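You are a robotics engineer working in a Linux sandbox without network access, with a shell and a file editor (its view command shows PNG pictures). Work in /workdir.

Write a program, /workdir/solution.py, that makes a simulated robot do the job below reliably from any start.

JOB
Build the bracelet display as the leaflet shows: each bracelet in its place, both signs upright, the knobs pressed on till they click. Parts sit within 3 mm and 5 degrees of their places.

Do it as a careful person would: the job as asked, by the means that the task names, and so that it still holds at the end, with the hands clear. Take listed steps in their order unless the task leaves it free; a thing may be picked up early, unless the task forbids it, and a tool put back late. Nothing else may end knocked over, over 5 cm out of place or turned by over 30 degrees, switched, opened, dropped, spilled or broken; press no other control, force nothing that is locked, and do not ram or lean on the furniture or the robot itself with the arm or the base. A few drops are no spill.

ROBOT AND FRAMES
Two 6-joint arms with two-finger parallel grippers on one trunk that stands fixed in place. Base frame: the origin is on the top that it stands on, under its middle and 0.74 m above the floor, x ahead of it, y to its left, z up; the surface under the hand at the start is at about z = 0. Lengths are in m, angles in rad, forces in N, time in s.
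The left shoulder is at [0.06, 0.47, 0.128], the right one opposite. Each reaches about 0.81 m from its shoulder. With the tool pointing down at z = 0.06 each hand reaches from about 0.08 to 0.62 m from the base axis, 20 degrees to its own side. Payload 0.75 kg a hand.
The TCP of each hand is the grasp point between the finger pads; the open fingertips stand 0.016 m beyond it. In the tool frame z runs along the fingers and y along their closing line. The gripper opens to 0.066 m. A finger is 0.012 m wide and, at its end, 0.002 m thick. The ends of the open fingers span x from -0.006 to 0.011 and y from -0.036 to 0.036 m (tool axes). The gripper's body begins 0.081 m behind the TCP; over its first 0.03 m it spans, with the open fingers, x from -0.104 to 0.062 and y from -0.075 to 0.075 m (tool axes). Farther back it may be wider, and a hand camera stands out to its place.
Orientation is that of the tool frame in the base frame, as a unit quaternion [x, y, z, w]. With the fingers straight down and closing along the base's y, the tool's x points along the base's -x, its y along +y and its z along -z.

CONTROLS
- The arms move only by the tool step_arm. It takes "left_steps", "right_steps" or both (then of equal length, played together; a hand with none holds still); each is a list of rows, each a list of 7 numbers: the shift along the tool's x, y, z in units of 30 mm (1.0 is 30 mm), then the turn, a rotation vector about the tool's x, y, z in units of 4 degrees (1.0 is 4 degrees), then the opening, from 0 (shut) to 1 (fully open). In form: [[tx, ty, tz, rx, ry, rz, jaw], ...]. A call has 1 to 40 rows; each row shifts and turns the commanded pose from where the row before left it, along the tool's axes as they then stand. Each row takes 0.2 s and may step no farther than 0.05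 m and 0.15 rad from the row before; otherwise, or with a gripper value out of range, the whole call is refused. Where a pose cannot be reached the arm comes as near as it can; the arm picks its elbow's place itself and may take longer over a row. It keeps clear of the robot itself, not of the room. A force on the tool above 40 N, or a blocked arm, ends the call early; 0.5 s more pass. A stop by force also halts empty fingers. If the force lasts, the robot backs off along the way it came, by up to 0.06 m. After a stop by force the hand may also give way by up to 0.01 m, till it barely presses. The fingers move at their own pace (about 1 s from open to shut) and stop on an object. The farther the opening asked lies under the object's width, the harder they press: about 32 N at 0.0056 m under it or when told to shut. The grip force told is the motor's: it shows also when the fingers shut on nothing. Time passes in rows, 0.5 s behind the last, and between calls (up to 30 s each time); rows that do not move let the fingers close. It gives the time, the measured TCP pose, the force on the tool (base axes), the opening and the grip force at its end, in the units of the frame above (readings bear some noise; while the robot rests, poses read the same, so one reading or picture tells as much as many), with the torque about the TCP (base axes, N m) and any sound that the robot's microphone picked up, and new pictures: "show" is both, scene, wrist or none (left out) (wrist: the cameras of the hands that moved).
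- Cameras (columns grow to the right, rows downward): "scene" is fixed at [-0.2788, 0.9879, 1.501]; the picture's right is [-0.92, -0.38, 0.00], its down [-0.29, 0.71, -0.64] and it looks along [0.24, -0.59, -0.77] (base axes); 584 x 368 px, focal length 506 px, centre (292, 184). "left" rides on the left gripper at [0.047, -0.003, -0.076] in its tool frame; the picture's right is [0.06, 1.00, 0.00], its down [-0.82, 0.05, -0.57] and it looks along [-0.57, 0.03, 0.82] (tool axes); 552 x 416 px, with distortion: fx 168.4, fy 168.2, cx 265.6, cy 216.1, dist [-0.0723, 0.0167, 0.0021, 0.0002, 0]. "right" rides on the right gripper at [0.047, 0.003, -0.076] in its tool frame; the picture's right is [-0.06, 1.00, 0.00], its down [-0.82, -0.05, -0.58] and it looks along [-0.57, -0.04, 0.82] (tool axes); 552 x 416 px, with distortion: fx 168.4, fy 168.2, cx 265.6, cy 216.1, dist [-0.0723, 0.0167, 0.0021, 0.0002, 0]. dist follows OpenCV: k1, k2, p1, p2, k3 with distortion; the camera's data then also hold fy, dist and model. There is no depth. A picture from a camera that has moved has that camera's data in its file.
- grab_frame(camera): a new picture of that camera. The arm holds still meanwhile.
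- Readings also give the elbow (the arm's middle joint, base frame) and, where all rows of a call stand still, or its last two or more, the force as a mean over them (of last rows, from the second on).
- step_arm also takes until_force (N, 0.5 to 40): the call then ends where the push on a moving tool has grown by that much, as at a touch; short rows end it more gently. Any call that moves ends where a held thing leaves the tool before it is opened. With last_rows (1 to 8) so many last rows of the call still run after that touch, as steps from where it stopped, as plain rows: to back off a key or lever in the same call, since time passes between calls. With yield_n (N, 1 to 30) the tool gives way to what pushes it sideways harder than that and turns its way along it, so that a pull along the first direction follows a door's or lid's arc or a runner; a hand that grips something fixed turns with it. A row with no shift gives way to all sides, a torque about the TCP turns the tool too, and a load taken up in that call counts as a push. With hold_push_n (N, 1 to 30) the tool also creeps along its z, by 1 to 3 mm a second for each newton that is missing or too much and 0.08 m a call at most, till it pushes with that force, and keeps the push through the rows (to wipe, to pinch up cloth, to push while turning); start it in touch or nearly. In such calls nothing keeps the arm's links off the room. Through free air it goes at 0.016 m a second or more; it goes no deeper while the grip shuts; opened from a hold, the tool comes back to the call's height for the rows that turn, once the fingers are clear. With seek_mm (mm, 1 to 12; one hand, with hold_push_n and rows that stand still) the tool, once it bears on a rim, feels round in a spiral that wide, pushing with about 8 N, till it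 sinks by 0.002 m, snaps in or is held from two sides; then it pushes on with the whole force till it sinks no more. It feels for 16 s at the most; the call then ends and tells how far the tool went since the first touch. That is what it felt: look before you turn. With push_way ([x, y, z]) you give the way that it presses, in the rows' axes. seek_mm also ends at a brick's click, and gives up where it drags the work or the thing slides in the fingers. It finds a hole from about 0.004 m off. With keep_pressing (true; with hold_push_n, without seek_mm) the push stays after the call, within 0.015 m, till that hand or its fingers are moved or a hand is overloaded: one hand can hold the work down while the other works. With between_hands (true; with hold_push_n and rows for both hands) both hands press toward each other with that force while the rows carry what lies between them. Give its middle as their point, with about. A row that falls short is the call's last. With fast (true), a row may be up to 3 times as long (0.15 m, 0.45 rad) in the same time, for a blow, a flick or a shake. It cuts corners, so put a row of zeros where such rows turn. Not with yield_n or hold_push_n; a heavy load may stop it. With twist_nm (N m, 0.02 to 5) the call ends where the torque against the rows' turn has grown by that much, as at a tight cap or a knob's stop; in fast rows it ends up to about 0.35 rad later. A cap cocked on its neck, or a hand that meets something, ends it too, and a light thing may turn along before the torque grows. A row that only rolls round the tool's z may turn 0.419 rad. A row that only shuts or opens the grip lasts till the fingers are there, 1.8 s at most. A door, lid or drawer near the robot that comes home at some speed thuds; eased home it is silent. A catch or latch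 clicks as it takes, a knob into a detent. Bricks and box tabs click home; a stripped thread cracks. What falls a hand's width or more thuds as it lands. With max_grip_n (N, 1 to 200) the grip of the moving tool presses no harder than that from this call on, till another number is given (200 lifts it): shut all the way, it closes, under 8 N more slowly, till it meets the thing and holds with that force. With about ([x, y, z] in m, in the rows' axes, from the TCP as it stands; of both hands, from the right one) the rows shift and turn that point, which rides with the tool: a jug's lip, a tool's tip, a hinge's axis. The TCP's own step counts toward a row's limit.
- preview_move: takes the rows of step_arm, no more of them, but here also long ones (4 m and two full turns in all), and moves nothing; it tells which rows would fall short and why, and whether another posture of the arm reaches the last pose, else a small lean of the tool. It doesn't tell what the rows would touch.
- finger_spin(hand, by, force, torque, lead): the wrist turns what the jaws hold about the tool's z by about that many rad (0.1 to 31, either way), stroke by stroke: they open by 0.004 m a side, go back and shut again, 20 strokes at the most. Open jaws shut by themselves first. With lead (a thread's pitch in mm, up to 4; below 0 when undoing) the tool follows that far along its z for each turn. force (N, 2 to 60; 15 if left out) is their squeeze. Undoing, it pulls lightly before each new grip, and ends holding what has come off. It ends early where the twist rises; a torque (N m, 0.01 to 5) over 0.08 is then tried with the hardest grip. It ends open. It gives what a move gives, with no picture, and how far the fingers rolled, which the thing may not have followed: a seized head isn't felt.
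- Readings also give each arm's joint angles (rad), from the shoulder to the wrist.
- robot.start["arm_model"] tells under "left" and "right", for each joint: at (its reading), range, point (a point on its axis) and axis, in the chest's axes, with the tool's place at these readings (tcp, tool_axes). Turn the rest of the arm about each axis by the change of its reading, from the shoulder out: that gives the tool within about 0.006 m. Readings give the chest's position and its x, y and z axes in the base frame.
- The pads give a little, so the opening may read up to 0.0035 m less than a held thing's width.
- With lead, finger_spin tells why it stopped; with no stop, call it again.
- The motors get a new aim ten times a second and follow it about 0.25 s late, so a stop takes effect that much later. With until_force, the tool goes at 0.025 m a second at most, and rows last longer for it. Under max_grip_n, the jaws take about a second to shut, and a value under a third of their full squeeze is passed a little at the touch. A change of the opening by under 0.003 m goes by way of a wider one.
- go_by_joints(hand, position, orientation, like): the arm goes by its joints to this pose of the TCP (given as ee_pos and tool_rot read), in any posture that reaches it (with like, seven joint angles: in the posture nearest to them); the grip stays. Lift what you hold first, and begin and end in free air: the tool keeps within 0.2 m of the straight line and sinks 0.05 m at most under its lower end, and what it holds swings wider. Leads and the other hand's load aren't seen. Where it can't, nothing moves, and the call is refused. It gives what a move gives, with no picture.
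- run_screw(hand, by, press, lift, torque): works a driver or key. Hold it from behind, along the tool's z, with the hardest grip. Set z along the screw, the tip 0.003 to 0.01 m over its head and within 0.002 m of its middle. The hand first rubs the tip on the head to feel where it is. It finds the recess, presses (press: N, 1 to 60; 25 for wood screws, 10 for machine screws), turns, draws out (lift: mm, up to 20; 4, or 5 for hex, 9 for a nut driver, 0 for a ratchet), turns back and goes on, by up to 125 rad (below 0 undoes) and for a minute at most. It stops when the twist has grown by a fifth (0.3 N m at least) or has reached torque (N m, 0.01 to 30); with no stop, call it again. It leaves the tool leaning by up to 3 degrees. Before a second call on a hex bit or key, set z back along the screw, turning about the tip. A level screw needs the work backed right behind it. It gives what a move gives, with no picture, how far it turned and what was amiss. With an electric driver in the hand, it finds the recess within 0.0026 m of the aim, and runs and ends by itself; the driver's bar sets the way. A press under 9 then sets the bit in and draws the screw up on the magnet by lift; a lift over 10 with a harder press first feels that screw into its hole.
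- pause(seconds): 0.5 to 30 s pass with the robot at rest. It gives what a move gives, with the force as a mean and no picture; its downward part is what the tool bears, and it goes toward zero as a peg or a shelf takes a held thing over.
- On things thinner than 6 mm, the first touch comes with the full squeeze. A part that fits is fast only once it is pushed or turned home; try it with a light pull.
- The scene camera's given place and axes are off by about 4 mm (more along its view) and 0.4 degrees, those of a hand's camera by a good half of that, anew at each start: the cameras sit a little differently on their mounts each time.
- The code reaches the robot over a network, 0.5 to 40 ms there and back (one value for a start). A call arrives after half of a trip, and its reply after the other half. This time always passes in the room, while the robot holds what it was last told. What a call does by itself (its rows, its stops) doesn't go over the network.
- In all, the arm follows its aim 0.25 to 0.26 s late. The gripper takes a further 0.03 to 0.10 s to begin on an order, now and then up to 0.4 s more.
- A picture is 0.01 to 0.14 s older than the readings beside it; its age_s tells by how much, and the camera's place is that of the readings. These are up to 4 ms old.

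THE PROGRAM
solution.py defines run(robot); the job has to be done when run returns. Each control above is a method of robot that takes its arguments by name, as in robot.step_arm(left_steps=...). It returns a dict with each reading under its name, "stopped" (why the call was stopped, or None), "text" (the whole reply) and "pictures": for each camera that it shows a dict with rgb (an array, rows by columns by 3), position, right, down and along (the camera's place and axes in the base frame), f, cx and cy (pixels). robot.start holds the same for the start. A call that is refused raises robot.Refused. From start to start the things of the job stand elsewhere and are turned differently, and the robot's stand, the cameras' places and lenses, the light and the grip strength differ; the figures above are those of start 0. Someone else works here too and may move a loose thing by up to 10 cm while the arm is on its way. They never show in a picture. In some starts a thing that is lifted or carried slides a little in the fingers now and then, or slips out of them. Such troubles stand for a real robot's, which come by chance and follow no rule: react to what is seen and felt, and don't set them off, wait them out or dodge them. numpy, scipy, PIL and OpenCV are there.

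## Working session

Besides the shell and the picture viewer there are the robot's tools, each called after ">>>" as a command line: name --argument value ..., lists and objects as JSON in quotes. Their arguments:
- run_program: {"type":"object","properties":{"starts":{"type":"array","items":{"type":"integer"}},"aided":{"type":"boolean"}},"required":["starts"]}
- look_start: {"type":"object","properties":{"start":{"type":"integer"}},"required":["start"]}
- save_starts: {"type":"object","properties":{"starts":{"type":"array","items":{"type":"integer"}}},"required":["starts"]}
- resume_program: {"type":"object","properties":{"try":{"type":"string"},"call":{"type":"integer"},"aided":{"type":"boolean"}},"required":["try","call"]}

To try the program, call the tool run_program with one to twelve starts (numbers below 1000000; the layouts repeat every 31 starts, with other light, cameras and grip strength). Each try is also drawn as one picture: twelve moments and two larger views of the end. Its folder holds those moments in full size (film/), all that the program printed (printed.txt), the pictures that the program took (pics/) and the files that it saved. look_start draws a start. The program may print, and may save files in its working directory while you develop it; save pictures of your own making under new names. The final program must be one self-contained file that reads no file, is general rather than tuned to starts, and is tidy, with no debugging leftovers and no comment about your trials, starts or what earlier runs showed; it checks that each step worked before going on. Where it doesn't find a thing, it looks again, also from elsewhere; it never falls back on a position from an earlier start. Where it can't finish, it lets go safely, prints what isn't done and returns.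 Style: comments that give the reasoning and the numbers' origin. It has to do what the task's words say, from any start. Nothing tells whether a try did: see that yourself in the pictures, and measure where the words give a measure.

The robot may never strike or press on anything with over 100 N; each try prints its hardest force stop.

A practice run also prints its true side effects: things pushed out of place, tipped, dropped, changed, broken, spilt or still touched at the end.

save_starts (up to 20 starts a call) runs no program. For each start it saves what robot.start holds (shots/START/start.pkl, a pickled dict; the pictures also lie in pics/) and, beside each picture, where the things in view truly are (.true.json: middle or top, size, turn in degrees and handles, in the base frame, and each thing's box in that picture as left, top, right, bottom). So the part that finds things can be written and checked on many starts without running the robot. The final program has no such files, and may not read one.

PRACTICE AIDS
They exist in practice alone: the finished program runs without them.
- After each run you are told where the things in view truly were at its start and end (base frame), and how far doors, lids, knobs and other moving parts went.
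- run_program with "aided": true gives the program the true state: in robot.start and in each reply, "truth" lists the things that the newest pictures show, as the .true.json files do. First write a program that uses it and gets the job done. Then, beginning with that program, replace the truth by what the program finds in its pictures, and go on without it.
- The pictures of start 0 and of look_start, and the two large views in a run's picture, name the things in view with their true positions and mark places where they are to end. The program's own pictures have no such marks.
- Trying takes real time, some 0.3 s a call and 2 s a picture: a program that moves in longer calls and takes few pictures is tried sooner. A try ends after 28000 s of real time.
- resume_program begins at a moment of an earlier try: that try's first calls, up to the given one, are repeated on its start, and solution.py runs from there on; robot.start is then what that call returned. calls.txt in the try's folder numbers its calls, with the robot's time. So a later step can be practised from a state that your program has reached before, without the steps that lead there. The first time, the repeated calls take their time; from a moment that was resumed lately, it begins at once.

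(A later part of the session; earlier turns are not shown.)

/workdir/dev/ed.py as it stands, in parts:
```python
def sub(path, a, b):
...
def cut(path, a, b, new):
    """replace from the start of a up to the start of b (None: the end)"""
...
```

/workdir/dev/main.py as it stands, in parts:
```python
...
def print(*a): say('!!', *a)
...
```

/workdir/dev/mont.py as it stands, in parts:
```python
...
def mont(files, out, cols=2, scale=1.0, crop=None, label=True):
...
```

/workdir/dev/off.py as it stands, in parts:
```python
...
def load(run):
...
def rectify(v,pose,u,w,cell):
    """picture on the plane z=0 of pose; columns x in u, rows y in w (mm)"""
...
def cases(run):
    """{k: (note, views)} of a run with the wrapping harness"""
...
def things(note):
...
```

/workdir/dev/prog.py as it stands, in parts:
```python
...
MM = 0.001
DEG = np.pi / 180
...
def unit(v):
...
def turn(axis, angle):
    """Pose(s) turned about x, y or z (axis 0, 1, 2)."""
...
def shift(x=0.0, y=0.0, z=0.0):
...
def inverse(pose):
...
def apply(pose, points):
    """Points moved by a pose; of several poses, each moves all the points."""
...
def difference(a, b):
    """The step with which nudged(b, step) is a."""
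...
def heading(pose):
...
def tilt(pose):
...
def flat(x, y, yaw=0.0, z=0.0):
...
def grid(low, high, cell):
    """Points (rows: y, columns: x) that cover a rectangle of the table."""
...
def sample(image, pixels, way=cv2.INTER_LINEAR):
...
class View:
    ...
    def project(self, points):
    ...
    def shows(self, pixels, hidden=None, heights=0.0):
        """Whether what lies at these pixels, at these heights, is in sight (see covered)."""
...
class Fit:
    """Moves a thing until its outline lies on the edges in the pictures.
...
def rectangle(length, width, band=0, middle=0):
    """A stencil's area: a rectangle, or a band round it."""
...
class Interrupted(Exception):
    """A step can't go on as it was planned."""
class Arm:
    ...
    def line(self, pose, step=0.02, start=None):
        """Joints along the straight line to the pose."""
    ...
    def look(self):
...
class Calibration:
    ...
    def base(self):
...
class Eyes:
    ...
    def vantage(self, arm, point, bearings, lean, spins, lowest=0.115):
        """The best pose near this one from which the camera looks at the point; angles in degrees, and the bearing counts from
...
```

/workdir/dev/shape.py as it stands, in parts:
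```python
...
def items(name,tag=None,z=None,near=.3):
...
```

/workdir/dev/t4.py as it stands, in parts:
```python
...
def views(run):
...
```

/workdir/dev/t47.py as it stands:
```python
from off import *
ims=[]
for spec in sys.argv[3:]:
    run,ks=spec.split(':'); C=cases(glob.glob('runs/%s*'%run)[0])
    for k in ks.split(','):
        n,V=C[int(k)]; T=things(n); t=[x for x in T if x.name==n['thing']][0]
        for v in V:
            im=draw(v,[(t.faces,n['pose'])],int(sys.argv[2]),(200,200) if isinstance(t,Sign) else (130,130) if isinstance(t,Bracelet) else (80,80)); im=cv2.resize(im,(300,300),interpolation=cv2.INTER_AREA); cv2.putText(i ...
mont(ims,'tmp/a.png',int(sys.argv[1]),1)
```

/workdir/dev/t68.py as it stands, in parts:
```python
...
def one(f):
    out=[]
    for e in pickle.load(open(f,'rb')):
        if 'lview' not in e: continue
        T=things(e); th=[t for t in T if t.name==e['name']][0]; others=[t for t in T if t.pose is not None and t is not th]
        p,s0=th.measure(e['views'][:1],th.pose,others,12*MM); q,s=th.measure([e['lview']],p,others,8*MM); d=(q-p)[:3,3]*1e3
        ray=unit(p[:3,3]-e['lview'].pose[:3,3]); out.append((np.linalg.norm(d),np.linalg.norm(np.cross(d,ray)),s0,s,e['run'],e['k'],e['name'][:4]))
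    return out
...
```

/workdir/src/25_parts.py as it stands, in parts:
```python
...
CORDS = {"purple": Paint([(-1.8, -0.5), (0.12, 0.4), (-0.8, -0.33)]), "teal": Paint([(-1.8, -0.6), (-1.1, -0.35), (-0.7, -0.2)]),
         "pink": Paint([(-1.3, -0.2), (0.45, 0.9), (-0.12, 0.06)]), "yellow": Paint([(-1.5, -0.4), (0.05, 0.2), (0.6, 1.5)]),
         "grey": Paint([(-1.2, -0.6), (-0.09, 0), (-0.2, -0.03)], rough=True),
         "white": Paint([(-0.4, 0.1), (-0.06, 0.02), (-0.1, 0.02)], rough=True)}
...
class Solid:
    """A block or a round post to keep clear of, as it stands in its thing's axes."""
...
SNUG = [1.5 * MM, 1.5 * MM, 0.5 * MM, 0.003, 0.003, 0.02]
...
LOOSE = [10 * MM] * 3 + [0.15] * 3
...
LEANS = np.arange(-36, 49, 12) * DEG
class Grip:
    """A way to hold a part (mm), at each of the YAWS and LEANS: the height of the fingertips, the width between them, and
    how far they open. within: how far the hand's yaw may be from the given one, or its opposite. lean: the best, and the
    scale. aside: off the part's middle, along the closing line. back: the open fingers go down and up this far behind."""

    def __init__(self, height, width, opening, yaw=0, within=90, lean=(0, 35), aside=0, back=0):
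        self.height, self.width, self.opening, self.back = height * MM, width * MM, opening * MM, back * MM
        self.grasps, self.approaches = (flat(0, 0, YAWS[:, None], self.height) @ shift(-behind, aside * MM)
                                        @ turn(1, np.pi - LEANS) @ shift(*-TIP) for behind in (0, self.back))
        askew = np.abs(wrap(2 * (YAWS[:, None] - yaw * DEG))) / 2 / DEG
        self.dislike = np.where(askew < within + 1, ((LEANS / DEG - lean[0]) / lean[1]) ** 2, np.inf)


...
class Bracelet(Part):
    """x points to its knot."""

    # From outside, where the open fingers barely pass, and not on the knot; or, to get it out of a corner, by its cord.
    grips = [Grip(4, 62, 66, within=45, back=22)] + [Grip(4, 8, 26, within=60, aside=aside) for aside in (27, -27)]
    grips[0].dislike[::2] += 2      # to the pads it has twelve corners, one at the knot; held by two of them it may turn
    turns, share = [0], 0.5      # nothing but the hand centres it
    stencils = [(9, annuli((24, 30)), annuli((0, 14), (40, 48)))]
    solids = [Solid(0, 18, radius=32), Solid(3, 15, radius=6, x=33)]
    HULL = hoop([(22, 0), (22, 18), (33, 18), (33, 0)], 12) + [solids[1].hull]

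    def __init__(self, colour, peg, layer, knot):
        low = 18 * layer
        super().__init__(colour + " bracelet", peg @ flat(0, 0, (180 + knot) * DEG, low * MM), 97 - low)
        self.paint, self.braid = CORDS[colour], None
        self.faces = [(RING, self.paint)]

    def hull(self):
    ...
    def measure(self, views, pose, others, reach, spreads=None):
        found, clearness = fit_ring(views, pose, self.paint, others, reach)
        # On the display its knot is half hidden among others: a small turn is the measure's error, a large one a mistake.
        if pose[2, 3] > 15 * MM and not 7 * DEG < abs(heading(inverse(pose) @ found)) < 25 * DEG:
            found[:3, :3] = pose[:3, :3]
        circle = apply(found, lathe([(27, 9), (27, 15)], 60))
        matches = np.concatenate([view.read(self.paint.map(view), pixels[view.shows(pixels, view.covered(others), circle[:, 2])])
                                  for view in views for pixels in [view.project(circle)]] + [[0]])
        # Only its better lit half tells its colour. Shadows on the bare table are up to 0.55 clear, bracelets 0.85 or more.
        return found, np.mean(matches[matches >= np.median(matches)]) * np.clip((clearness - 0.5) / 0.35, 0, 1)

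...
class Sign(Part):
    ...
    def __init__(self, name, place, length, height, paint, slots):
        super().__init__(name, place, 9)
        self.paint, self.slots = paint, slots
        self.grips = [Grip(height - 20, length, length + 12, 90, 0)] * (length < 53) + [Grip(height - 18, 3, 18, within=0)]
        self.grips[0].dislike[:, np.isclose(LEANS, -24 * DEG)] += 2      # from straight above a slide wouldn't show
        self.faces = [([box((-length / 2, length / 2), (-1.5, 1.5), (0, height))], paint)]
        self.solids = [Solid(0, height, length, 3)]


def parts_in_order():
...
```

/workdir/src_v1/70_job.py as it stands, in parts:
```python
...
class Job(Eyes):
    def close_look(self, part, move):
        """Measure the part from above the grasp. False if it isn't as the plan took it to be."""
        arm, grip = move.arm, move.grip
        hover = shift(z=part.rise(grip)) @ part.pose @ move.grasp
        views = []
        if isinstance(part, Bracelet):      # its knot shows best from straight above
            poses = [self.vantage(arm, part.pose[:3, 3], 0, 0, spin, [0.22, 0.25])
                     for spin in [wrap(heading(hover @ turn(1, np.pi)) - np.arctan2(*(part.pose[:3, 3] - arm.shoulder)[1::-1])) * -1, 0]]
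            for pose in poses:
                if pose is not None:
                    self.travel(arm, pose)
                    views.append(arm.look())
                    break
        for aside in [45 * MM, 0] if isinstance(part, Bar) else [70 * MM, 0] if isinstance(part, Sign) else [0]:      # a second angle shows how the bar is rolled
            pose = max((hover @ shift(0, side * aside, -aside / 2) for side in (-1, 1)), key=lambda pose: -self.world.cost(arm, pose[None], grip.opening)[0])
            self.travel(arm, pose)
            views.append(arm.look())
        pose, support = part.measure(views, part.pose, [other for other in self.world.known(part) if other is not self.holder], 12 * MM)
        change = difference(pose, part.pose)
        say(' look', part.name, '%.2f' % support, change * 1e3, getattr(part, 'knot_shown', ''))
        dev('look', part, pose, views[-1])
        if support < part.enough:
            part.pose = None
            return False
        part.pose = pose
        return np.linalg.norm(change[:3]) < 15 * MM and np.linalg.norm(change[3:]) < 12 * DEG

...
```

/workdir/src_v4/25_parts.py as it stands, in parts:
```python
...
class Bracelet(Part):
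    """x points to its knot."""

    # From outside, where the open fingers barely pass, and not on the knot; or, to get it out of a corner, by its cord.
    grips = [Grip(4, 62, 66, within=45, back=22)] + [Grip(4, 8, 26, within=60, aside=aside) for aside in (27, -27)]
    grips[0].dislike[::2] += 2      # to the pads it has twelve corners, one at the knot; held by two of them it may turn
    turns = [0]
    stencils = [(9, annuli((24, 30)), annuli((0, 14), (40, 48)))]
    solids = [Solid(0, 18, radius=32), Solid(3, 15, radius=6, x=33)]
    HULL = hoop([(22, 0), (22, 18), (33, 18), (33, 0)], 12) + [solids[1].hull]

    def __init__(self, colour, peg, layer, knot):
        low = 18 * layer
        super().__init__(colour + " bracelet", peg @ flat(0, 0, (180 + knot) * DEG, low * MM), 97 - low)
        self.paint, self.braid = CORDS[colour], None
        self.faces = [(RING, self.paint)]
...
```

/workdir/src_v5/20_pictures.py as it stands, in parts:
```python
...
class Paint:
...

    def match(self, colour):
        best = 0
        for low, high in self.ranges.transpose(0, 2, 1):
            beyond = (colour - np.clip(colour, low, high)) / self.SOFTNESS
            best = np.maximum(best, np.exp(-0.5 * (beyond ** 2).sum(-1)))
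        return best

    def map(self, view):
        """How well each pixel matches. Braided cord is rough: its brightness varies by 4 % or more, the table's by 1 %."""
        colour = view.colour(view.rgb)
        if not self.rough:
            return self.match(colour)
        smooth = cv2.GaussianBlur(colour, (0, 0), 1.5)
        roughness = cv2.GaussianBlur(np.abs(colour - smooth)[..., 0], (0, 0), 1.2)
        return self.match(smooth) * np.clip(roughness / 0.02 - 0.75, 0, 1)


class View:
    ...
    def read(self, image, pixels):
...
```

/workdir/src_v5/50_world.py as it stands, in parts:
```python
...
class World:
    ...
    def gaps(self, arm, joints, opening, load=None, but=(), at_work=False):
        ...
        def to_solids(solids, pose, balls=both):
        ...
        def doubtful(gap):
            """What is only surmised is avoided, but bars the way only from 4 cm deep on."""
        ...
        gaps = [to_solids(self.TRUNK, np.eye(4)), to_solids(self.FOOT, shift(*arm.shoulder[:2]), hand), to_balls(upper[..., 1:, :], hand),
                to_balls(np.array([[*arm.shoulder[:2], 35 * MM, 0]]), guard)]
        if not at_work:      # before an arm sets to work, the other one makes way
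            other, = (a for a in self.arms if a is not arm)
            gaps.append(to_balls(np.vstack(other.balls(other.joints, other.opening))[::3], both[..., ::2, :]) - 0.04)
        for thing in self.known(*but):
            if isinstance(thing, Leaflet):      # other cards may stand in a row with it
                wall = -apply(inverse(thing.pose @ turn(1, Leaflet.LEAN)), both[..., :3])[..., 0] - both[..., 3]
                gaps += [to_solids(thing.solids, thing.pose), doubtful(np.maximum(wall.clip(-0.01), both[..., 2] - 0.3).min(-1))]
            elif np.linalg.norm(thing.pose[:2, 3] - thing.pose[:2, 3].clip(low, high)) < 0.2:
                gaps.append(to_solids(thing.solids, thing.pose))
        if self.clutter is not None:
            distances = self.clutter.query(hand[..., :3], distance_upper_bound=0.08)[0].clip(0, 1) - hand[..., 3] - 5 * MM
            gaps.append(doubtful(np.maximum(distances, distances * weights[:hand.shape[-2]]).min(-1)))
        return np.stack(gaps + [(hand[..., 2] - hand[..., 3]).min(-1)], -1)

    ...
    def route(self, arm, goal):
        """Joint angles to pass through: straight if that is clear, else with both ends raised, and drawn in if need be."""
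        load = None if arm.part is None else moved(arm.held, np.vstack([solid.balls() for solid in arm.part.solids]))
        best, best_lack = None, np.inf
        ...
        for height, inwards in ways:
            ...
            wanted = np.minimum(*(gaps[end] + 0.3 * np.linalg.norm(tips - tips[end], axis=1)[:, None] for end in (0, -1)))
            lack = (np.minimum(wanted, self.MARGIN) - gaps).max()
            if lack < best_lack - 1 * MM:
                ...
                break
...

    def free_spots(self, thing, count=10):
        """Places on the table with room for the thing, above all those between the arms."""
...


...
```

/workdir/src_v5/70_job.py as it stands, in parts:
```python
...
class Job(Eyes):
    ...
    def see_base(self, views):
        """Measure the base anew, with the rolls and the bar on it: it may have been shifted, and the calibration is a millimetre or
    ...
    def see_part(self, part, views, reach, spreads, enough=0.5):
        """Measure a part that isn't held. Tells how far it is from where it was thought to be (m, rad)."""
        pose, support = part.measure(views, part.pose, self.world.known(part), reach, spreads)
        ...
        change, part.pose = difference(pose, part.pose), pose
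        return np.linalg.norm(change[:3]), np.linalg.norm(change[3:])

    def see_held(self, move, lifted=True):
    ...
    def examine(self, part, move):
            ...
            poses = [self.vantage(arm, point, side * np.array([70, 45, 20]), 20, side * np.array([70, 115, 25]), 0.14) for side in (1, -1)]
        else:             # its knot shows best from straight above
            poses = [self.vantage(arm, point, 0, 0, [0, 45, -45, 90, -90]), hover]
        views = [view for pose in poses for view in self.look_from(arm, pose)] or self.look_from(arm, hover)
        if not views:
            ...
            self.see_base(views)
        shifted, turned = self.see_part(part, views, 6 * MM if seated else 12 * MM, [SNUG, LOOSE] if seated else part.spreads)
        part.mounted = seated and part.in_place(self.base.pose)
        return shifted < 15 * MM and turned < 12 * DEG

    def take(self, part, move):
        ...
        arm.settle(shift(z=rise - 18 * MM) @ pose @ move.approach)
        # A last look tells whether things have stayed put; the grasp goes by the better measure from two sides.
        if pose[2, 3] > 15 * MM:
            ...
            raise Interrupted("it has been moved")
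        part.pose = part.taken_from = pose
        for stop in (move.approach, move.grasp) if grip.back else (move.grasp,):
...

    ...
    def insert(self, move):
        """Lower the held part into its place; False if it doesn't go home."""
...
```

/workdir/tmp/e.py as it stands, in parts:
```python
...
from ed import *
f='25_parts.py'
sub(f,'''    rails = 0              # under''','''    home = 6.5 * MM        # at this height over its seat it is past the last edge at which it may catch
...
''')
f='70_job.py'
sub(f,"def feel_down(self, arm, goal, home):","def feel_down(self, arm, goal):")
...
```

View /workdir/tmp/a.png

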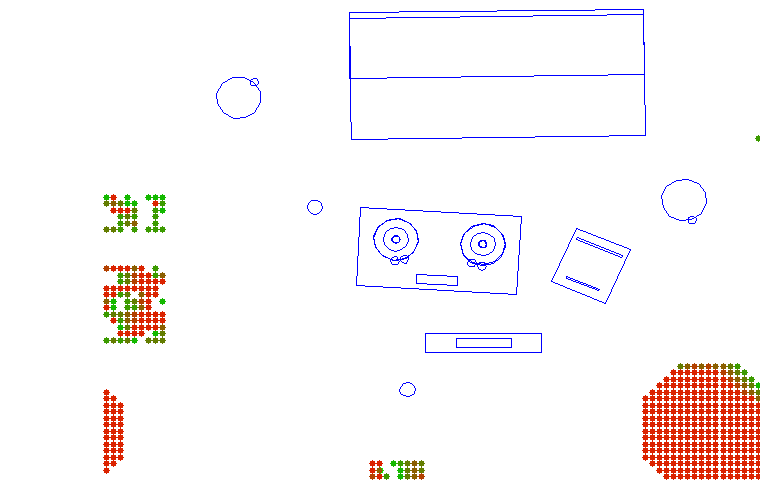

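```bash
cd /workdir; python3 - <<'E'
import sys; sys.path.insert(0,'dev')
from ed import *
# soft wall never bars a way; rank ways by all their lacks
sub('50_world.py','''                gaps += [to_solids(thing.solids, thing.pose), doubtful(np.maximum(wall.clip(-0.01), both[..., 2] - 0.3).min(-1))]''',
'''                wall = np.maximum(wall.clip(-0.01 if at_work else 3 * MM), both[..., 2] - 0.3)      # it never bars the way
                gaps += [to_solids(thing.solids, thing.pose), doubtful(wall.min(-1))]''')
cut('50_world.py','            lack = (np.minimum(wanted','    def free_spots','''            lacks = (np.minimum(wanted, self.MARGIN) - gaps).max(0).clip(0)
            lack = np.linalg.norm(lacks)
            if lack < best_lack - 1 * MM and lacks.max() < 18 * MM:
                best, best_lack = corners[1:], lack
            if lack < 3 * MM:
                break
        if best is None:
            raise Interrupted("no clear way")
        return best

''')
sub('25_parts.py','''[Grip(4, 8, 26, within=60, aside=aside) for aside in (27, -27)]''','''[Grip(6, 8, 26, within=60, aside=aside, most=24) for aside in (27, -27)]''')
sub('25_parts.py','''    # From outside, where the open fingers barely pass, and not on the knot; or, to get it out of a corner, by its cord.
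''','''    # From outside, where the open fingers barely pass, and not on the knot; or, to get it out of a corner, by its cord.
    # There the inner finger's back would come down on the cord if it leant by more than 24 degrees.
''')
sub('25_parts.py','''scale. aside: off the part's middle, along the closing line. back: the open fingers go down and up this far behind."""''',
'''scale; most: its limit. aside: off the part's middle, along the closing line. back: the open fingers go down and up
    this far behind."""''')
sub('25_parts.py','lean=(0, 35), aside=0','lean=(0, 35), most=90, aside=0')
sub('25_parts.py','np.where(askew < within + 1, ((','np.where((askew < within + 1) & (np.abs(LEANS) / DEG < most + 1), ((')
sub('25_parts.py','''    turns, share = [0], 0.5      # nothing but the hand centres it
''','''    turns = [0]
''')
sub('25_parts.py','''        self.paint, self.braid = CORDS[colour], None
''','''        self.paint, self.braid = CORDS[colour], None
        self.share = (0.45, 0.55, 0.7)[layer]      # the lower ones may yet be dragged by a millimetre when the next is set right
''')
sub('20_pictures.py','''    def map(self, view):
        """How well each pixel matches. Braided cord is rough: its brightness varies by 4 % or more, the table's by 1 %."""
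        colour = view.colour(view.rgb)
        if not self.rough:
            return self.match(colour)
''','''    def map(self, view, shade=0):
        """How well each pixel matches, if it may be darker by so much. Braided cord is rough: its brightness varies by 4 %
        or more, the table's by 1 %."""
        colour = view.colour(view.rgb)
        if not self.rough:
            return self.match(colour, shade)
''')
sub('20_pictures.py','return self.match(smooth) *','return self.match(smooth, shade) *')
sub('20_pictures.py','def match(self, colour):','def match(self, colour, shade=0):')
sub('20_pictures.py','np.clip(colour, low, high)','np.clip(colour, low - np.float32([shade, 0, 0]), high)')
sub('25_parts.py','''        matches = np.concatenate([view.read(self.paint.map(view), pixels''','''        shade = 0 if spreads is None else 1      # in a search it has to be told from the others; later the hand's shadow is on it
        matches = np.concatenate([view.read(self.paint.map(view, shade), pixels''')
cut('70_job.py','        else:             # its knot shows best','        views = [view for pose','''        else:             # straight from above its knot shows best, and an error in the camera's height does no harm
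            poses = [self.vantage(arm, point, 0, 0, [0, 45, -45, 90, -90])]
''')
sub('70_job.py','''        """Measure a part that isn't held. Tells how far it is from where it was thought to be (m, rad)."""''','''        """Measure a part that isn't held. Gives the step from where it was thought to be."""''')
sub('70_job.py','''        return np.linalg.norm(change[:3]), np.linalg.norm(change[3:])
''','''        return change
''')
sub('70_job.py','''        shifted, turned = self.see_part(''','''        change = self.see_part(''')
sub('70_job.py','return shifted < 15 * MM and turned < 12 * DEG','return np.linalg.norm(change[:3]) < 15 * MM and np.linalg.norm(change[3:]) < 12 * DEG')
cut('70_job.py','        # A last look tells','        part.pose = part.taken_from','''        # A last look tells whether things have stayed put; the grasp goes by the better measure from before.
        view = arm.look()
        if pose[2, 3] > 15 * MM:
            pose = inverse(self.base.pose) @ pose
            self.see_base([view])
            pose = self.base.pose @ pose
        else:      # across the view, postures differ by up to 4.5 mm in where they show a thing
            change = self.see_part(part, [view], 10 * MM, [SNUG], 0.3)
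            if np.linalg.norm(np.cross(change[:3], unit(pose[:3, 3] - view.pose[:3, 3]))) > 5.5 * MM:
                raise Interrupted("it has been moved")
''')
E
python3 build.py; python3 dev/t68.py | sed -n 10,14p; grep -H -A3 -E "left the tool|isn't in the fingers" runs/0*/out.txt | cut -c6-150 | grep -v -E "held#|base#" | head -40
```

```text
0.0/0.0 s1.00/0.00 028s46#40 pink
 1.3/1.3 s1.00/0.20 028s45#96 whit
 0.2/0.2 s1.00/0.21 028s45#90 whit
 0.7/0.7 s1.00/0.23 028s45#94 whit
018_start3/out.txt:<run_path>.Interrupted: stopped in row 9 (right hand): the held thing left the tool; the commanded pose is now the measured on
018_start3/out.txt-

020_start0/out.txt:!!   and then: stopped in row 14 (right hand): the held thing left the tool; the commanded pose is now the measured one
020_start0/out.txt-!! find pink bracelet [453.1 -113.6 0.0] T[-0.7 1.4 -0.0]y-0
020_start0/out.txt-pink c361 r g0 y150 l0 $5.2 relay[100.0 -180.0]
020_start0/out.txt- look#59 0.94 [0.2 0.1 0.0][0.0 0.0 -0.5] T[-0.9 1.3 -0.0]y0 k65

028_start64/out.txt:!! brass knob: stopped in row 8 (left hand): the held thing left the tool; the commanded pose is now the measured one
028_start64/out.txt-!! find brass knob [319.3 245.5 0.1] T[-2.0 -1.5 0.6]t90
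028_start64/out.txt-brass c579 l g0 y345 l-24 $0.2 
028_start64/out.txt- look#109 0.68 [-1.5 -1.0 0.4][-0.0 0.0 1.7] T[-0.5 -0.5 0.2]t90

028_start98/out.txt:!! display roll: it isn't in the fingers
028_start98/out.txt-!! find display roll [494.6 243.7 -0.3] T[1.1 -2.5 0.8]
028_start98/out.txt-display c72 l g0 y15 l24 $0.0 
028_start98/out.txt- look#4 1.00 [0.4 -0.1 -0.1][0.0 0.1 -1.0] T[0.7 -2.4 0.9]
```

```bash
cd /workdir; sed -i 's/p,others,8\*MM)/p,others,10*MM,[SNUG])/' dev/t68.py; python3 dev/t68.py | sed -n 11,14p; sed -n "/CHECKPOINT 0 /,/CHECKPOINT 1 /p" runs/028_start98/out.txt | cut -c1-110 | head; python3 dev/t45.py runs/028_start98 2 4 2>&1 | cut -c1-200 | head -12; sed -n "/CHECKPOINT 9 /,/END/p" runs/028_start64/out.txt | cut -c1-110 | head -8;  python3 dev/t45.py runs/028_start64 107 109 2>&1 | cut -c1-200 | head -8; python3 dev/t47.py 6 4 028_start64:105,109
```

```text
0.0/0.0 s1.00/0.00 028s46#40 pink
 0.6/0.6 s1.00/0.82 028s40#71 grey
 2.3/2.3 s1.00/0.93 028s40#69 grey
 0.4/0.3 s1.00/0.95 023s10#68 whit
CHECKPOINT 0 call 45 t 97.1 cpu 23
display c45 l g0 y0 l24 $0.0 
 look#1 0.99 [1.3 0.5 -1.0][-0.1 0.2 3.1] T[0.6 -2.5 1.0]
 last#2 1.00 [-0.4 -0.1 -0.1][-0.0 0.1 -0.0]
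 held#3 0.88 w34.2 [1.4 -0.2 -0.4][0.1 1.4 0.0]
!! display roll: it isn't in the fingers
!! find display roll [494.6 243.7 -0.3] T[1.1 -2.5 0.8]
display c72 l g0 y15 l24 $0.0 
 look#4 1.00 [0.4 -0.1 -0.1][0.0 0.1 -1.0] T[0.7 -2.4 0.9]
 last#5 1.00 [-0.2 -0.1 -0.2][0.0 0.0 0.2]
10 [22.  7. 62.] [-0.8  1.3 49.5] [2.6, -1.6, 5.4] w58.1 j0.9  
1 [ -8.  -4. -10.] [ 0.4  0.5 49.5] [-4.5, 3.1, -1.5] w58.1 j0.9  
1 [0. 0. 0.] [ 0.9  0.5 49.9] [-3.5, 2.5, 0.5] w34.2 j0.0  
10 [-27.  -9. -78.] [  0.6   1.6 121.2] [-0.1, 0.8, -8.9] w8.8 j0.0  
1 [0. 0. 0.] [  1.1   1.  123.9] [-0.4, 1.3, -7.3] w58.3 j0.9  
3 [-10.  -3. -30.] [ -0.1   0.8 153.3] [0.0, -0.5, -7.7] w58.3 j0.9  
8 [-8. -6. 40.] [ 11.4  -5.7 127.6] [-15.5, 6.8, -4.7] w58.3 j0.9  
10 [35.  1. -9.] [-17.4  -9.9 128. ] [12.5, -9.1, 1.4] w58.3 j0.9  
1 [0. 0. 0.] [-17.5 -10.  128.2] [10.8, -8.6, 0.4] w58.3 j0.9  
7 [-31.  61. -14.] [-23.7  57.4 150.1] [12.2, -6.4, 2.4] w58.3 j0.9  
4 [  3. -60.  42.] [ -2.8  -0.7 123. ] [-11.0, 8.4, -3.0] w58.3 j0.9  
CHECKPOINT 9 call 555 t 692.4 cpu 71
brass c555 l g0 y15 l-24 $0.2 
 look#105 1.00 [-0.0 0.4 -0.1][0.0 0.0 -1.1] T[-0.5 -0.9 1.1]
 last#106 0.97 [0.1 0.0 -0.0][-0.0 0.0 0.2]
 held#107  w21.4 [0.0 0.0 0.0][0.0 0.0 0.0]
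 held#108   [0.0 0.0 0.0][0.0 0.0 0.0]
!! brass knob: stopped in row 8 (left hand): the held thing left the tool; the commanded pose is now the measu
!! find brass knob [319.3 245.5 0.1] T[-2.0 -1.5 0.6]t90
6 [ 19.  -3. -58.] [ 1.9  0.  47.1] [-0.3, 0.3, -8.3] w21.0 j0.0  
18 [ 155. -149.  -39.] [ 47.6 -75.6 114.5] [7.8, -6.9, -0.4] w0.1 j0.0  STOP
1 [0. 0. 0.] [ 47.2 -75.3 114.2] [-5.1, 4.5, -1.9] w40.2 j0.6  
3 [ 10.   1. -41.] [ 43.8 -73.6 146.6] [0.4, -0.6, -6.7] w40.2 j0.6  
13 [ -6. -11.  22.] [ 57.  -85.1 128.8] [10.5, -10.4, 1.6] w40.2 j0.6  
9 [30. -4. -5.] [ 27.6 -79.3 128.1] [8.1, -10.8, -1.2] w40.2 j0.6  
1 [0. 0. 0.] [ 27.5 -79.1 128.1] [6.8, -10.4, -0.4] w40.2 j0.6  
12 [-19. 113.  94.] [37.2 57.5 73.2] [-11.4, 5.1, -1.9] w40.2 j0.6  
```

View /workdir/tmp/a.png

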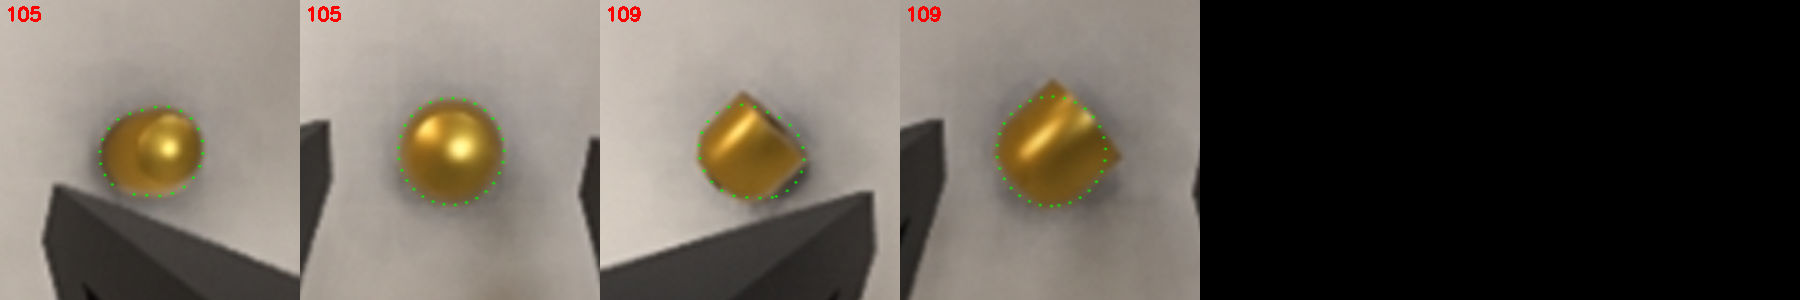

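```bash
cd /workdir; cat > dev/t71.py <<'E'
# slip-outs: the calls before, with tip heights
from off import *
for run in sys.argv[1:]:
    log=[e for e in load(run) if e[0] in('step_arm','go_by_joints')]
    for i,e in enumerate(log):
        if 'left the tool' in (e[2].get('stopped') or ''):
            side='left' if 'left_steps' in e[1] else 'right'; print(run,e[2]['stopped'][:30],e[2].get('heard'))
            for f in log[i-4:i+2]: print('  t%.1f'%f[2]['t'],len(f[1].get(side+'_steps',[])),np.array(f[2][side+'_ee_pos'])*1e3,'w%.1f'%(f[2][side+'_grip_width']*1e3),f[2].get('heard',''))
E
python3 dev/t71.py runs/018_start3 runs/020_start0 runs/028_start64; tail -22 runs/018_start3/out.txt | head -8 | cut -c1-120; grep -c "" runs/028_start64/printed.txt; grep -i -E "slip|slid|moved|drop" runs/028_start64/*.txt runs/028_start98/*.txt | grep -v out.txt | cut -c1-250 | head
```

```text
runs/018_start3 stopped in row 9 (right hand): None
  t309.9 1 [104.   17.2  19.7] w39.8 
  t310.6 1 [104.2  18.7  20.6] w39.8 
  t311.8 1 [104.5  19.3  20.8] w20.7 
  t313.5 6 [104.9  20.5  59.4] w20.7 
  t315.8 11 [300.5 -15.4 185. ] w0.0 
runs/020_start0 stopped in row 14 (right hand) thud
  t460.9 1 [382.4 -19.9  64.6] w60.6 
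  t462.0 3 [382.3 -19.8  64.6] w60.6 
  t466.4 19 [372.3 -12.7 145.9] w60.6 
  t467.5 3 [363.   -6.2 167. ] w60.6 
  t470.8 34 [ 458.4 -135.2  173.7] w1.4 thud
  t472.3 1 [ 458.5 -134.9  173.7] w65.5 
runs/028_start64 stopped in row 8 (left hand):  None
  t706.6 1 [315.2 248.9  40.1] w40.0 
  t708.1 4 [315.3 248.6  17. ] w40.2 
  t709.2 1 [315.3 249.9  16.8] w21.4 
  t711.0 6 [317.  250.1  60.1] w21.0 
  t713.0 18 [360.  177.8 127.6] w0.1 
  t714.8 1 [359.7 178.  127.3] w40.2 
  File "solution.py", line 1474, in run
    try: _run(robot)
         ~~~~^^^^^^^
  File "solution.py", line 1440, in run
    job.mount(part)
    ~~~~~~~~~^^^^^^
  File "solution.py", line 1348, in mount
    self.put(part, move, self.pick(part, move))
0
```

```bash
cd /workdir; sed -n "/CHECKPOINT 12 /,/END/p" runs/028_start44/out.txt | cut -c1-110; for r in runs/028* runs/023*; do echo $r $(sed -n "/CHECKPOINT 11 /,/END/p" $r/out.txt | grep -A2 -E "feel" | grep -E "feel|look" | cut -c1-80 | tr '\n' '|'); done | cut -c6-420
```

```text
CHECKPOINT 12 call 668 t 791.4 cpu 75
header c668 r g0 y180 l-12 $0.3 
 look#116 0.95 [-0.5 0.2 0.7][0.1 -0.1 -0.1] T[-1.1 0.8 -0.7]y-0
 last#117 0.95 [0.2 -0.4 -0.1][-0.0 -0.0 -0.0]
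 held#118 0.98 w1.9 [0.5 0.1 0.2][-0.4 0.6 0.1]
 held#119 0.98  [-0.3 0.1 0.1][-0.2 -0.3 -0.2]
 held#120 0.89  [0.5 0.4 -0.1][-0.5 0.8 -0.2] T[-0.9 -1.9 1.6]y-1t1
 base#121 0.82 [-0.6 0.7 -0.3]
 feel 7 2
 release [-0.4 -0.1 1.8]
 base#122 0.75/0.73 [-0.7 0.3 -0.7]
 look#123 0.86 [-1.2 -3.1 0.7][-4.9 0.4 0.1] T[-2.3 0.1 2.0]y-0t5
header c703 r g0 y0 l24 $0.6 
 base#124 0.79/0.82 [1.0 -0.1 -0.5]
 look#125 0.89 [0.4 0.4 -0.2][0.0 -0.1 0.2] T[-1.9 0.1 2.4]y-0t5
 base#126 0.78 [0.2 -0.7 -0.3]
 held#127 0.92 w2.1 [-0.6 -0.2 0.2][-0.2 -0.1 0.2] T[-1.0 -0.1 4.7]y0t5
 held#128 0.90  [-1.0 -0.1 -3.4][0.3 0.3 -0.3] T[-1.1 -0.1 1.5]y-0t5
 held#129 0.92  [0.2 0.1 0.2][-0.1 0.1 0.2] T[-1.3 -0.6 1.7]y-0
 base#130 0.81 [-0.3 0.1 -0.3]
 feel 8 3
 release [1.2 1.5 2.1]
 base#131 0.71/0.80 [-0.0 -0.1 0.2]
 look#132 0.86 [1.4 0.3 0.3][-0.0 0.1 0.2] T[-0.0 1.1 3.1]y-0t5
!! The display is built.
END t 879.6 cpu 82
028_start38 feel 9 5 1| feel 8 4 2| feel 9 2|
028_start39
028_start40 feel 8 3| feel 6 -1|
028_start42 feel 8 3| feel 11 5 0|
028_start44 feel 10 6 2| feel 7 2| feel 8 3|
028_start45
028_start46 feel 9 4 -1| feel 8 6 o1|
028_start64
028_start66 feel 8 2| feel 5 0|
028_start98 feel 9 4 1| feel 6 3| feel 5 -1|
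023_start1 feel 7 1| feel 8 5| feel 8 4| feel 8 4|
023_start10
023_start12 feel 9 9 o6| feel 5| feel 12 o9 6|
023_start27
023_start6
```

```bash
cd /workdir; python3 dev/t47.py 4 3 028_start44:120,123,125,132; for r in runs/028_start{38,98}; do sed -n "/CHECKPOINT 12 /,/END/p" $r/out.txt | grep -E "feel|look|release" | cut -c1-110; done
```

```text
 look#120 0.93 [0.6 0.7 1.6][0.0 -0.0 -0.4] T[-0.1 -0.7 -0.1]y-0
 feel 8 4 2
 release [0.7 1.6 1.8]
 look#127 0.76 [-2.1 0.2 -2.9][-4.8 4.2 -0.3] T[1.5 -0.1 7.5]y0t5
 look#129 0.79 [-0.4 -2.1 -0.1][-0.0 -0.1 0.4] T[1.0 -0.3 6.0]y-0t5
 feel 9 2
 release [-0.4 1.1 -0.7]
 look#136 0.85 [0.7 0.8 -0.2][0.0 0.1 0.1] T[-0.9 0.6 0.7]y-0
 look#148 0.88 [0.5 0.8 0.4][-1.0 -1.4 -1.1] T[-2.4 0.1 -0.5]y1
 feel 6 3
 release [0.6 2.1 3.0]
 look#155 0.81 [0.5 -1.4 1.6][-5.2 0.3 -0.0] T[0.6 -0.5 1.6]y-0t5
 look#157 0.80 [0.0 0.3 0.1][0.0 0.0 0.2] T[0.6 -0.5 1.6]y-0t5
 feel 5 -1
 release [0.2 0.2 1.4]
 look#164 0.91 [-0.1 0.7 -0.0][-0.0 -0.1 0.7] T[-0.8 -1.1 0.5]y-1
```

View /workdir/tmp/a.png

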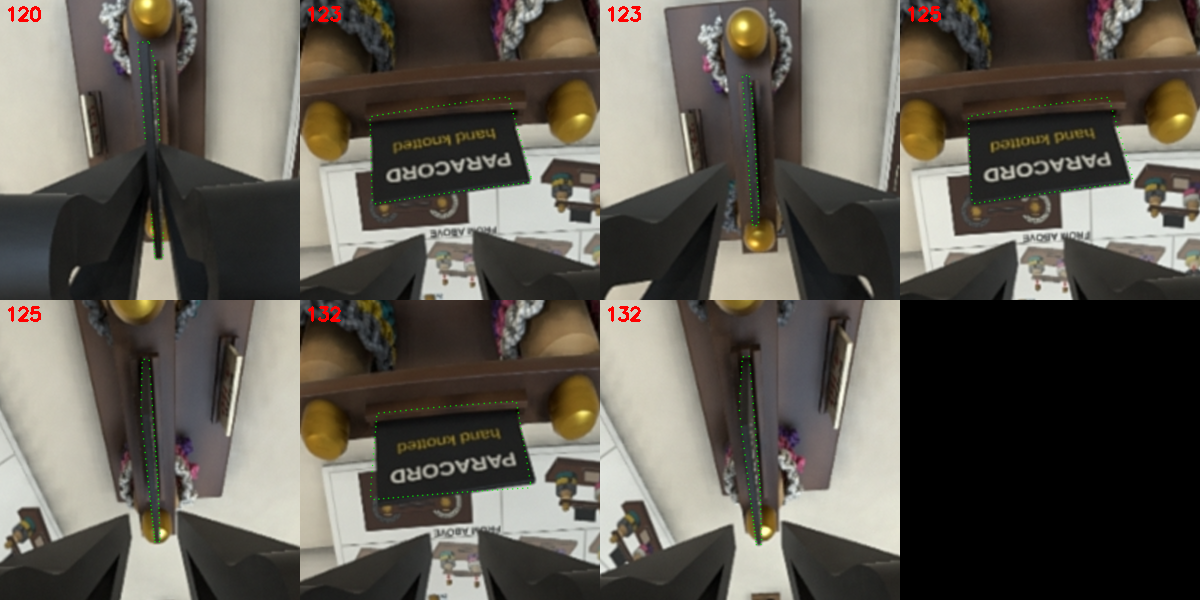

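```bash
cd /workdir; cat > dev/t72.py <<'E'
from off import *
ims=[]
for spec in sys.argv[1:]:
    run,ks=spec.split(':'); C=cases(glob.glob('runs/%s*'%run)[0])
    for k in ks.split(','):
        n,V=C[int(k)]; T=things(n); t=[x for x in T if x.name==n['thing']][0]; v=V[0]; B=T[0].pose
        others=[x for x in T if x.pose is not None and x is not T[0]]; riders=[x for x in T if x.mounted and isinstance(x,(Roll,Bar))]
        raw=v.pose; f=Fit(T[0],flat(*B[:2,3],heading(B)),[v],[5*MM,5*MM,2*MM,.005,.005,.02],18,None,others,riders); v.pose=B@inverse(f.pose)@v.pose
        print(k,f.support,difference(f.pose,B)*[1e3,1e3,1e3,57,57,57],apply(inverse(B@t.place),v.pose[:3,3])*1e3,[(x['centre'],x['foot_top_z'],x['tilt']) for x in v.truth if x['name']==t.name])
        im=rectify(v,B@t.place@turn(0,np.pi/2),(-80,80),(-25,65),.3)[::-1].copy(); L=t.solids[0].half*2e3
        cv2.rectangle(im,(int((80-L[0]/2)/.3),int((65-L[2])/.3)),(int((80+L[0]/2)/.3),int(65/.3)),(0,255,0),1); ims.append(im)
mont(ims,'tmp/a.png',2,1)
E
python3 dev/t72.py 028_start44:123,132 028_start38:127,136
```

```text
123 0.7505505268188084 [ 0.8  -0.24 -0.38  0.14  0.37  0.61] [  4.82  95.06 123.98] [([0.388, -0.084, 0.138], [0.11, 0.166], 5)]
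132 0.7267805444223158 [ 0.38  0.3  -0.74  0.26 -0.03  0.48] [  6.35  94.06 122.38] [([0.39, -0.082, 0.138], [0.11, 0.166], 5)]
127 0.7213090630248189 [ 0.25 -0.34 -1.16  0.72 -0.34 -0.11] [ -2.21  96.2  121.5 ] [([0.421, -0.089, 0.138], [0.11, 0.166], 5)]
136 0.7316596443394581 [-0.47 -0.51 -0.61  0.2   0.38  0.25] [ -0.19  96.18 116.46] [([0.42, -0.088, 0.135], [0.11, 0.16], 0)]
```

View /workdir/tmp/a.png

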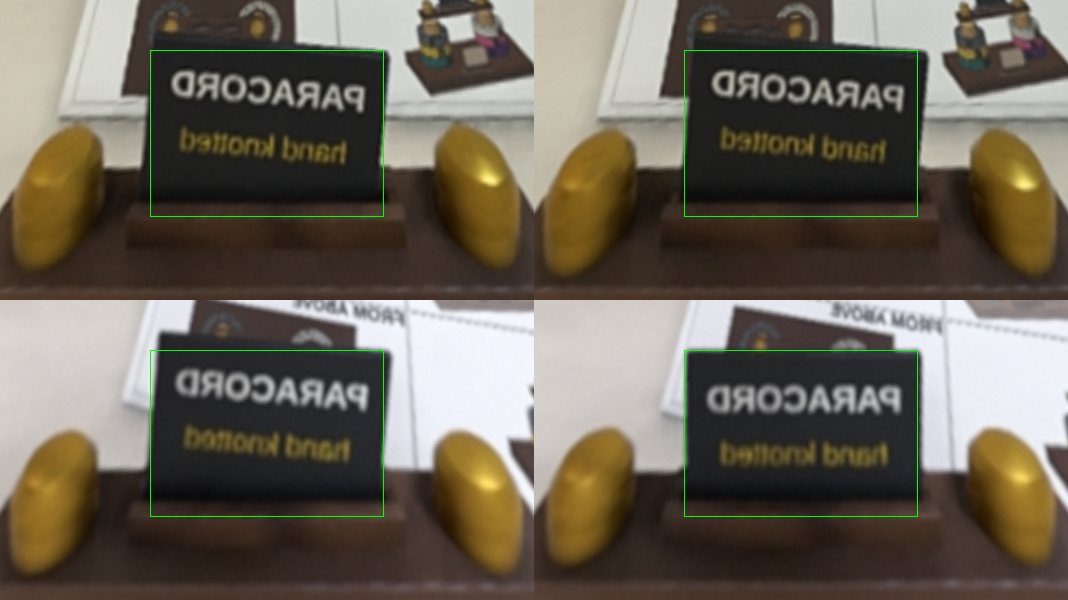

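```bash
cd /workdir; python3 - <<'E'
import sys; sys.path.insert(0,'dev')
from ed import *
sub('25_parts.py','''        self.solids = [Solid(0, height, length, 3)]

''','''        self.solids, self.size = [Solid(0, height, length, 3)], np.array([length, height]) * MM

    def slant(self, view, pose):
        """The angle by which its printed lines are turned in its face: along that, light and dark are least mixed."""
        angles = np.arange(-9, 9.1, 0.5) * DEG
        face = grid(7 * MM - self.size / 2, self.size / 2 - 7 * MM, 0.5 * MM)[..., [0, 2, 1]]
        pixels = view.project(np.array([apply(pose @ shift(z=self.size[1] / 2 + 3 * MM) @ turn(1, angle), face) for angle in angles]))
        if not view.shows(pixels).all() or abs(unit(apply(inverse(pose), view.pose[:3, 3]))[1]) < 0.35:
            return 0.0
        lines = np.array([sample(view.rgb, rows).mean((1, 2)) for rows in pixels])
        return angles[(np.diff(lines) ** 2).sum(1).argmax()]

    def measure(self, views, pose, others, reach, spreads=None):
        """With one corner on a stop of its slot it slants by 5 degrees or more, which its outline may not show against a dark ground."""
        slant = self.slant(views[0], pose)
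        if abs(slant) > 2.2 * DEG:
            turned = pose @ turn(1, slant)
            pose = shift(z=(abs(turned[2, 0]) - abs(pose[2, 0])) * self.size[0] / 2) @ turned
        return super().measure(views, pose, others, reach, spreads)

''')
E
python3 build.py; cat > dev/t73.py <<'E'
from off import *
import multiprocessing as mp
def one(run):
    C=cases(run); out=[]; ims=[]
    for k,(n,V) in C.items():
        if n['what']!='look' or ' sign' not in n['thing']: continue
        T=things(n); t=[x for x in T if x.name==n['thing']][0]; B=T[0].pose; seated=np.linalg.norm((B@t.place-t.pose)[:3,3])<.015
        if seated:
            others=[x for x in T if x.pose is not None and x is not T[0]]; riders=[x for x in T if x.mounted and isinstance(x,(Roll,Bar))]
            for v in V:
                f=Fit(T[0],flat(*B[:2,3],heading(B)),[v],[5*MM,5*MM,2*MM,.005,.005,.02],18,None,others,riders); v.pose=B@inverse(f.pose)@v.pose
        first=B@t.place if seated else t.pose; tr=[x['tilt'] for v in V for x in v.truth if x['name']==t.name]
        p,s=t.measure(V,first,[x for x in T if x.pose is not None and x is not t],6*MM if seated else 12*MM,[SNUG,LOOSE] if seated else t.spreads)
        out.append('%s#%d %s%s sl%.1f/%.1f t%s s%.2f%s;'%(run[-2:],k,t.name[:2],'*'*int(seated),t.slant(V[0],first)/DEG,tilt(p)/DEG,tr[-1:] and tr[-1],s,' z%.1f'%((p-first)[2,3]*1e3) if seated else ''))
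        if 'price' in t.name and seated: ims.append(rectify(V[0],first@turn(0,np.pi/2),(-40,40),(-5,50),.3)[::-1].copy())
    return out,ims
with mp.Pool(2) as P: R=P.map(one,sys.argv[1:],1)
for o,_ in R: print(*o)
mont(sum([i for _,i in R],[])[:8],'tmp/a.png',4,1)
E
python3 dev/t73.py runs/028_start{38,40,42,44,46,66,98} runs/027* runs/023_start{1,12}
```

```text
38#112 pr sl1.0/0.2 t0 s0.79; 38#119 pr* sl0.0/0.3 t0 s0.99 z-1.3; 38#120 he sl0.5/0.3 t0 s0.93; 38#127 he* sl5.0/5.9 t5 s0.78 z3.1; 38#129 he* sl5.0/5.0 t5 s0.85 z2.9; 38#136 he* sl0.0/0.4 t0 s0.82 z-0.1;
40#108 pr sl1.0/0.2 t0 s0.95; 40#115 pr* sl0.0/0.2 t0 s1.00 z-0.7; 40#116 he sl0.5/0.1 t0 s0.92; 40#123 he* sl0.0/0.7 t0 s0.92 z0.1;
42#141 pr sl0.5/1.4 t0 s0.76; 42#148 pr* sl0.0/0.6 t0 s0.99 z-0.9; 42#149 he sl0.0/0.1 t0 s0.85; 42#156 he* sl0.0/0.1 t0 s0.90 z0.0;
44#108 pr sl0.5/0.2 t0 s0.95; 44#115 pr* sl-0.5/0.4 t0 s1.00 z-1.2; 44#116 he sl0.5/0.1 t0 s0.95; 44#123 he* sl5.0/4.9 t5 s0.92 z2.8; 44#125 he* sl5.0/5.1 t5 s0.89 z2.9; 44#132 he* sl5.0/5.1 t5 s0.89 z2.8;
46#117 pr sl0.0/0.3 t0 s0.95; 46#124 pr* sl-1.0/0.6 t0 s0.98 z-0.7; 46#125 he sl0.5/0.2 t0 s0.99; 46#132 he* sl0.0/0.7 t0 s0.92 z0.2;
66#126 pr sl0.0/0.3 t0 s0.87; 66#133 pr* sl0.0/0.3 t0 s0.97 z-0.8; 66#134 he sl0.0/0.3 t0 s0.99; 66#141 he* sl-0.5/0.8 t0 s0.93 z0.2;
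98#140 pr sl0.0/0.4 t0 s0.86; 98#147 pr* sl0.5/0.2 t0 s1.00 z-0.5; 98#148 he sl0.5/1.6 t0 s0.88; 98#155 he* sl5.5/5.5 t5 s0.90 z3.3; 98#157 he* sl5.5/5.5 t5 s0.85 z3.4; 98#164 he* sl0.0/0.8 t0 s0.87 z0.1;

t1#161 pr sl0.5/0.2 t0 s0.95; t1#167 pr sl-0.5/0.1 t0 s0.89; t1#174 pr* sl-7.0/7.1 t7 s1.00 z2.1; t1#176 pr* sl-7.0/7.1 t7 s0.99 z2.4; t1#183 pr* sl-1.0/0.1 t0 s0.98 z-1.0; t1#184 he sl0.0/0.0 t0 s0.98; t1#191 he* sl-0.5/0.1 t0 s0.89 z0.0;
12#131 pr sl0.5/0.2 t0 s0.85; 12#138 pr* sl9.0/6.9 t7 s0.93 z2.5; 12#140 pr* sl2.0/7.1 t7 s0.93 z2.6; 12#147 pr* sl0.0/0.3 t0 s1.00 z-0.2; 12#148 he sl0.0/0.1 t0 s0.92; 12#155 he* sl-5.5/5.3 t5 s0.98 z2.0; 12#157 he* sl-5.0/5.0 t5 s0.96 z1.8;
```

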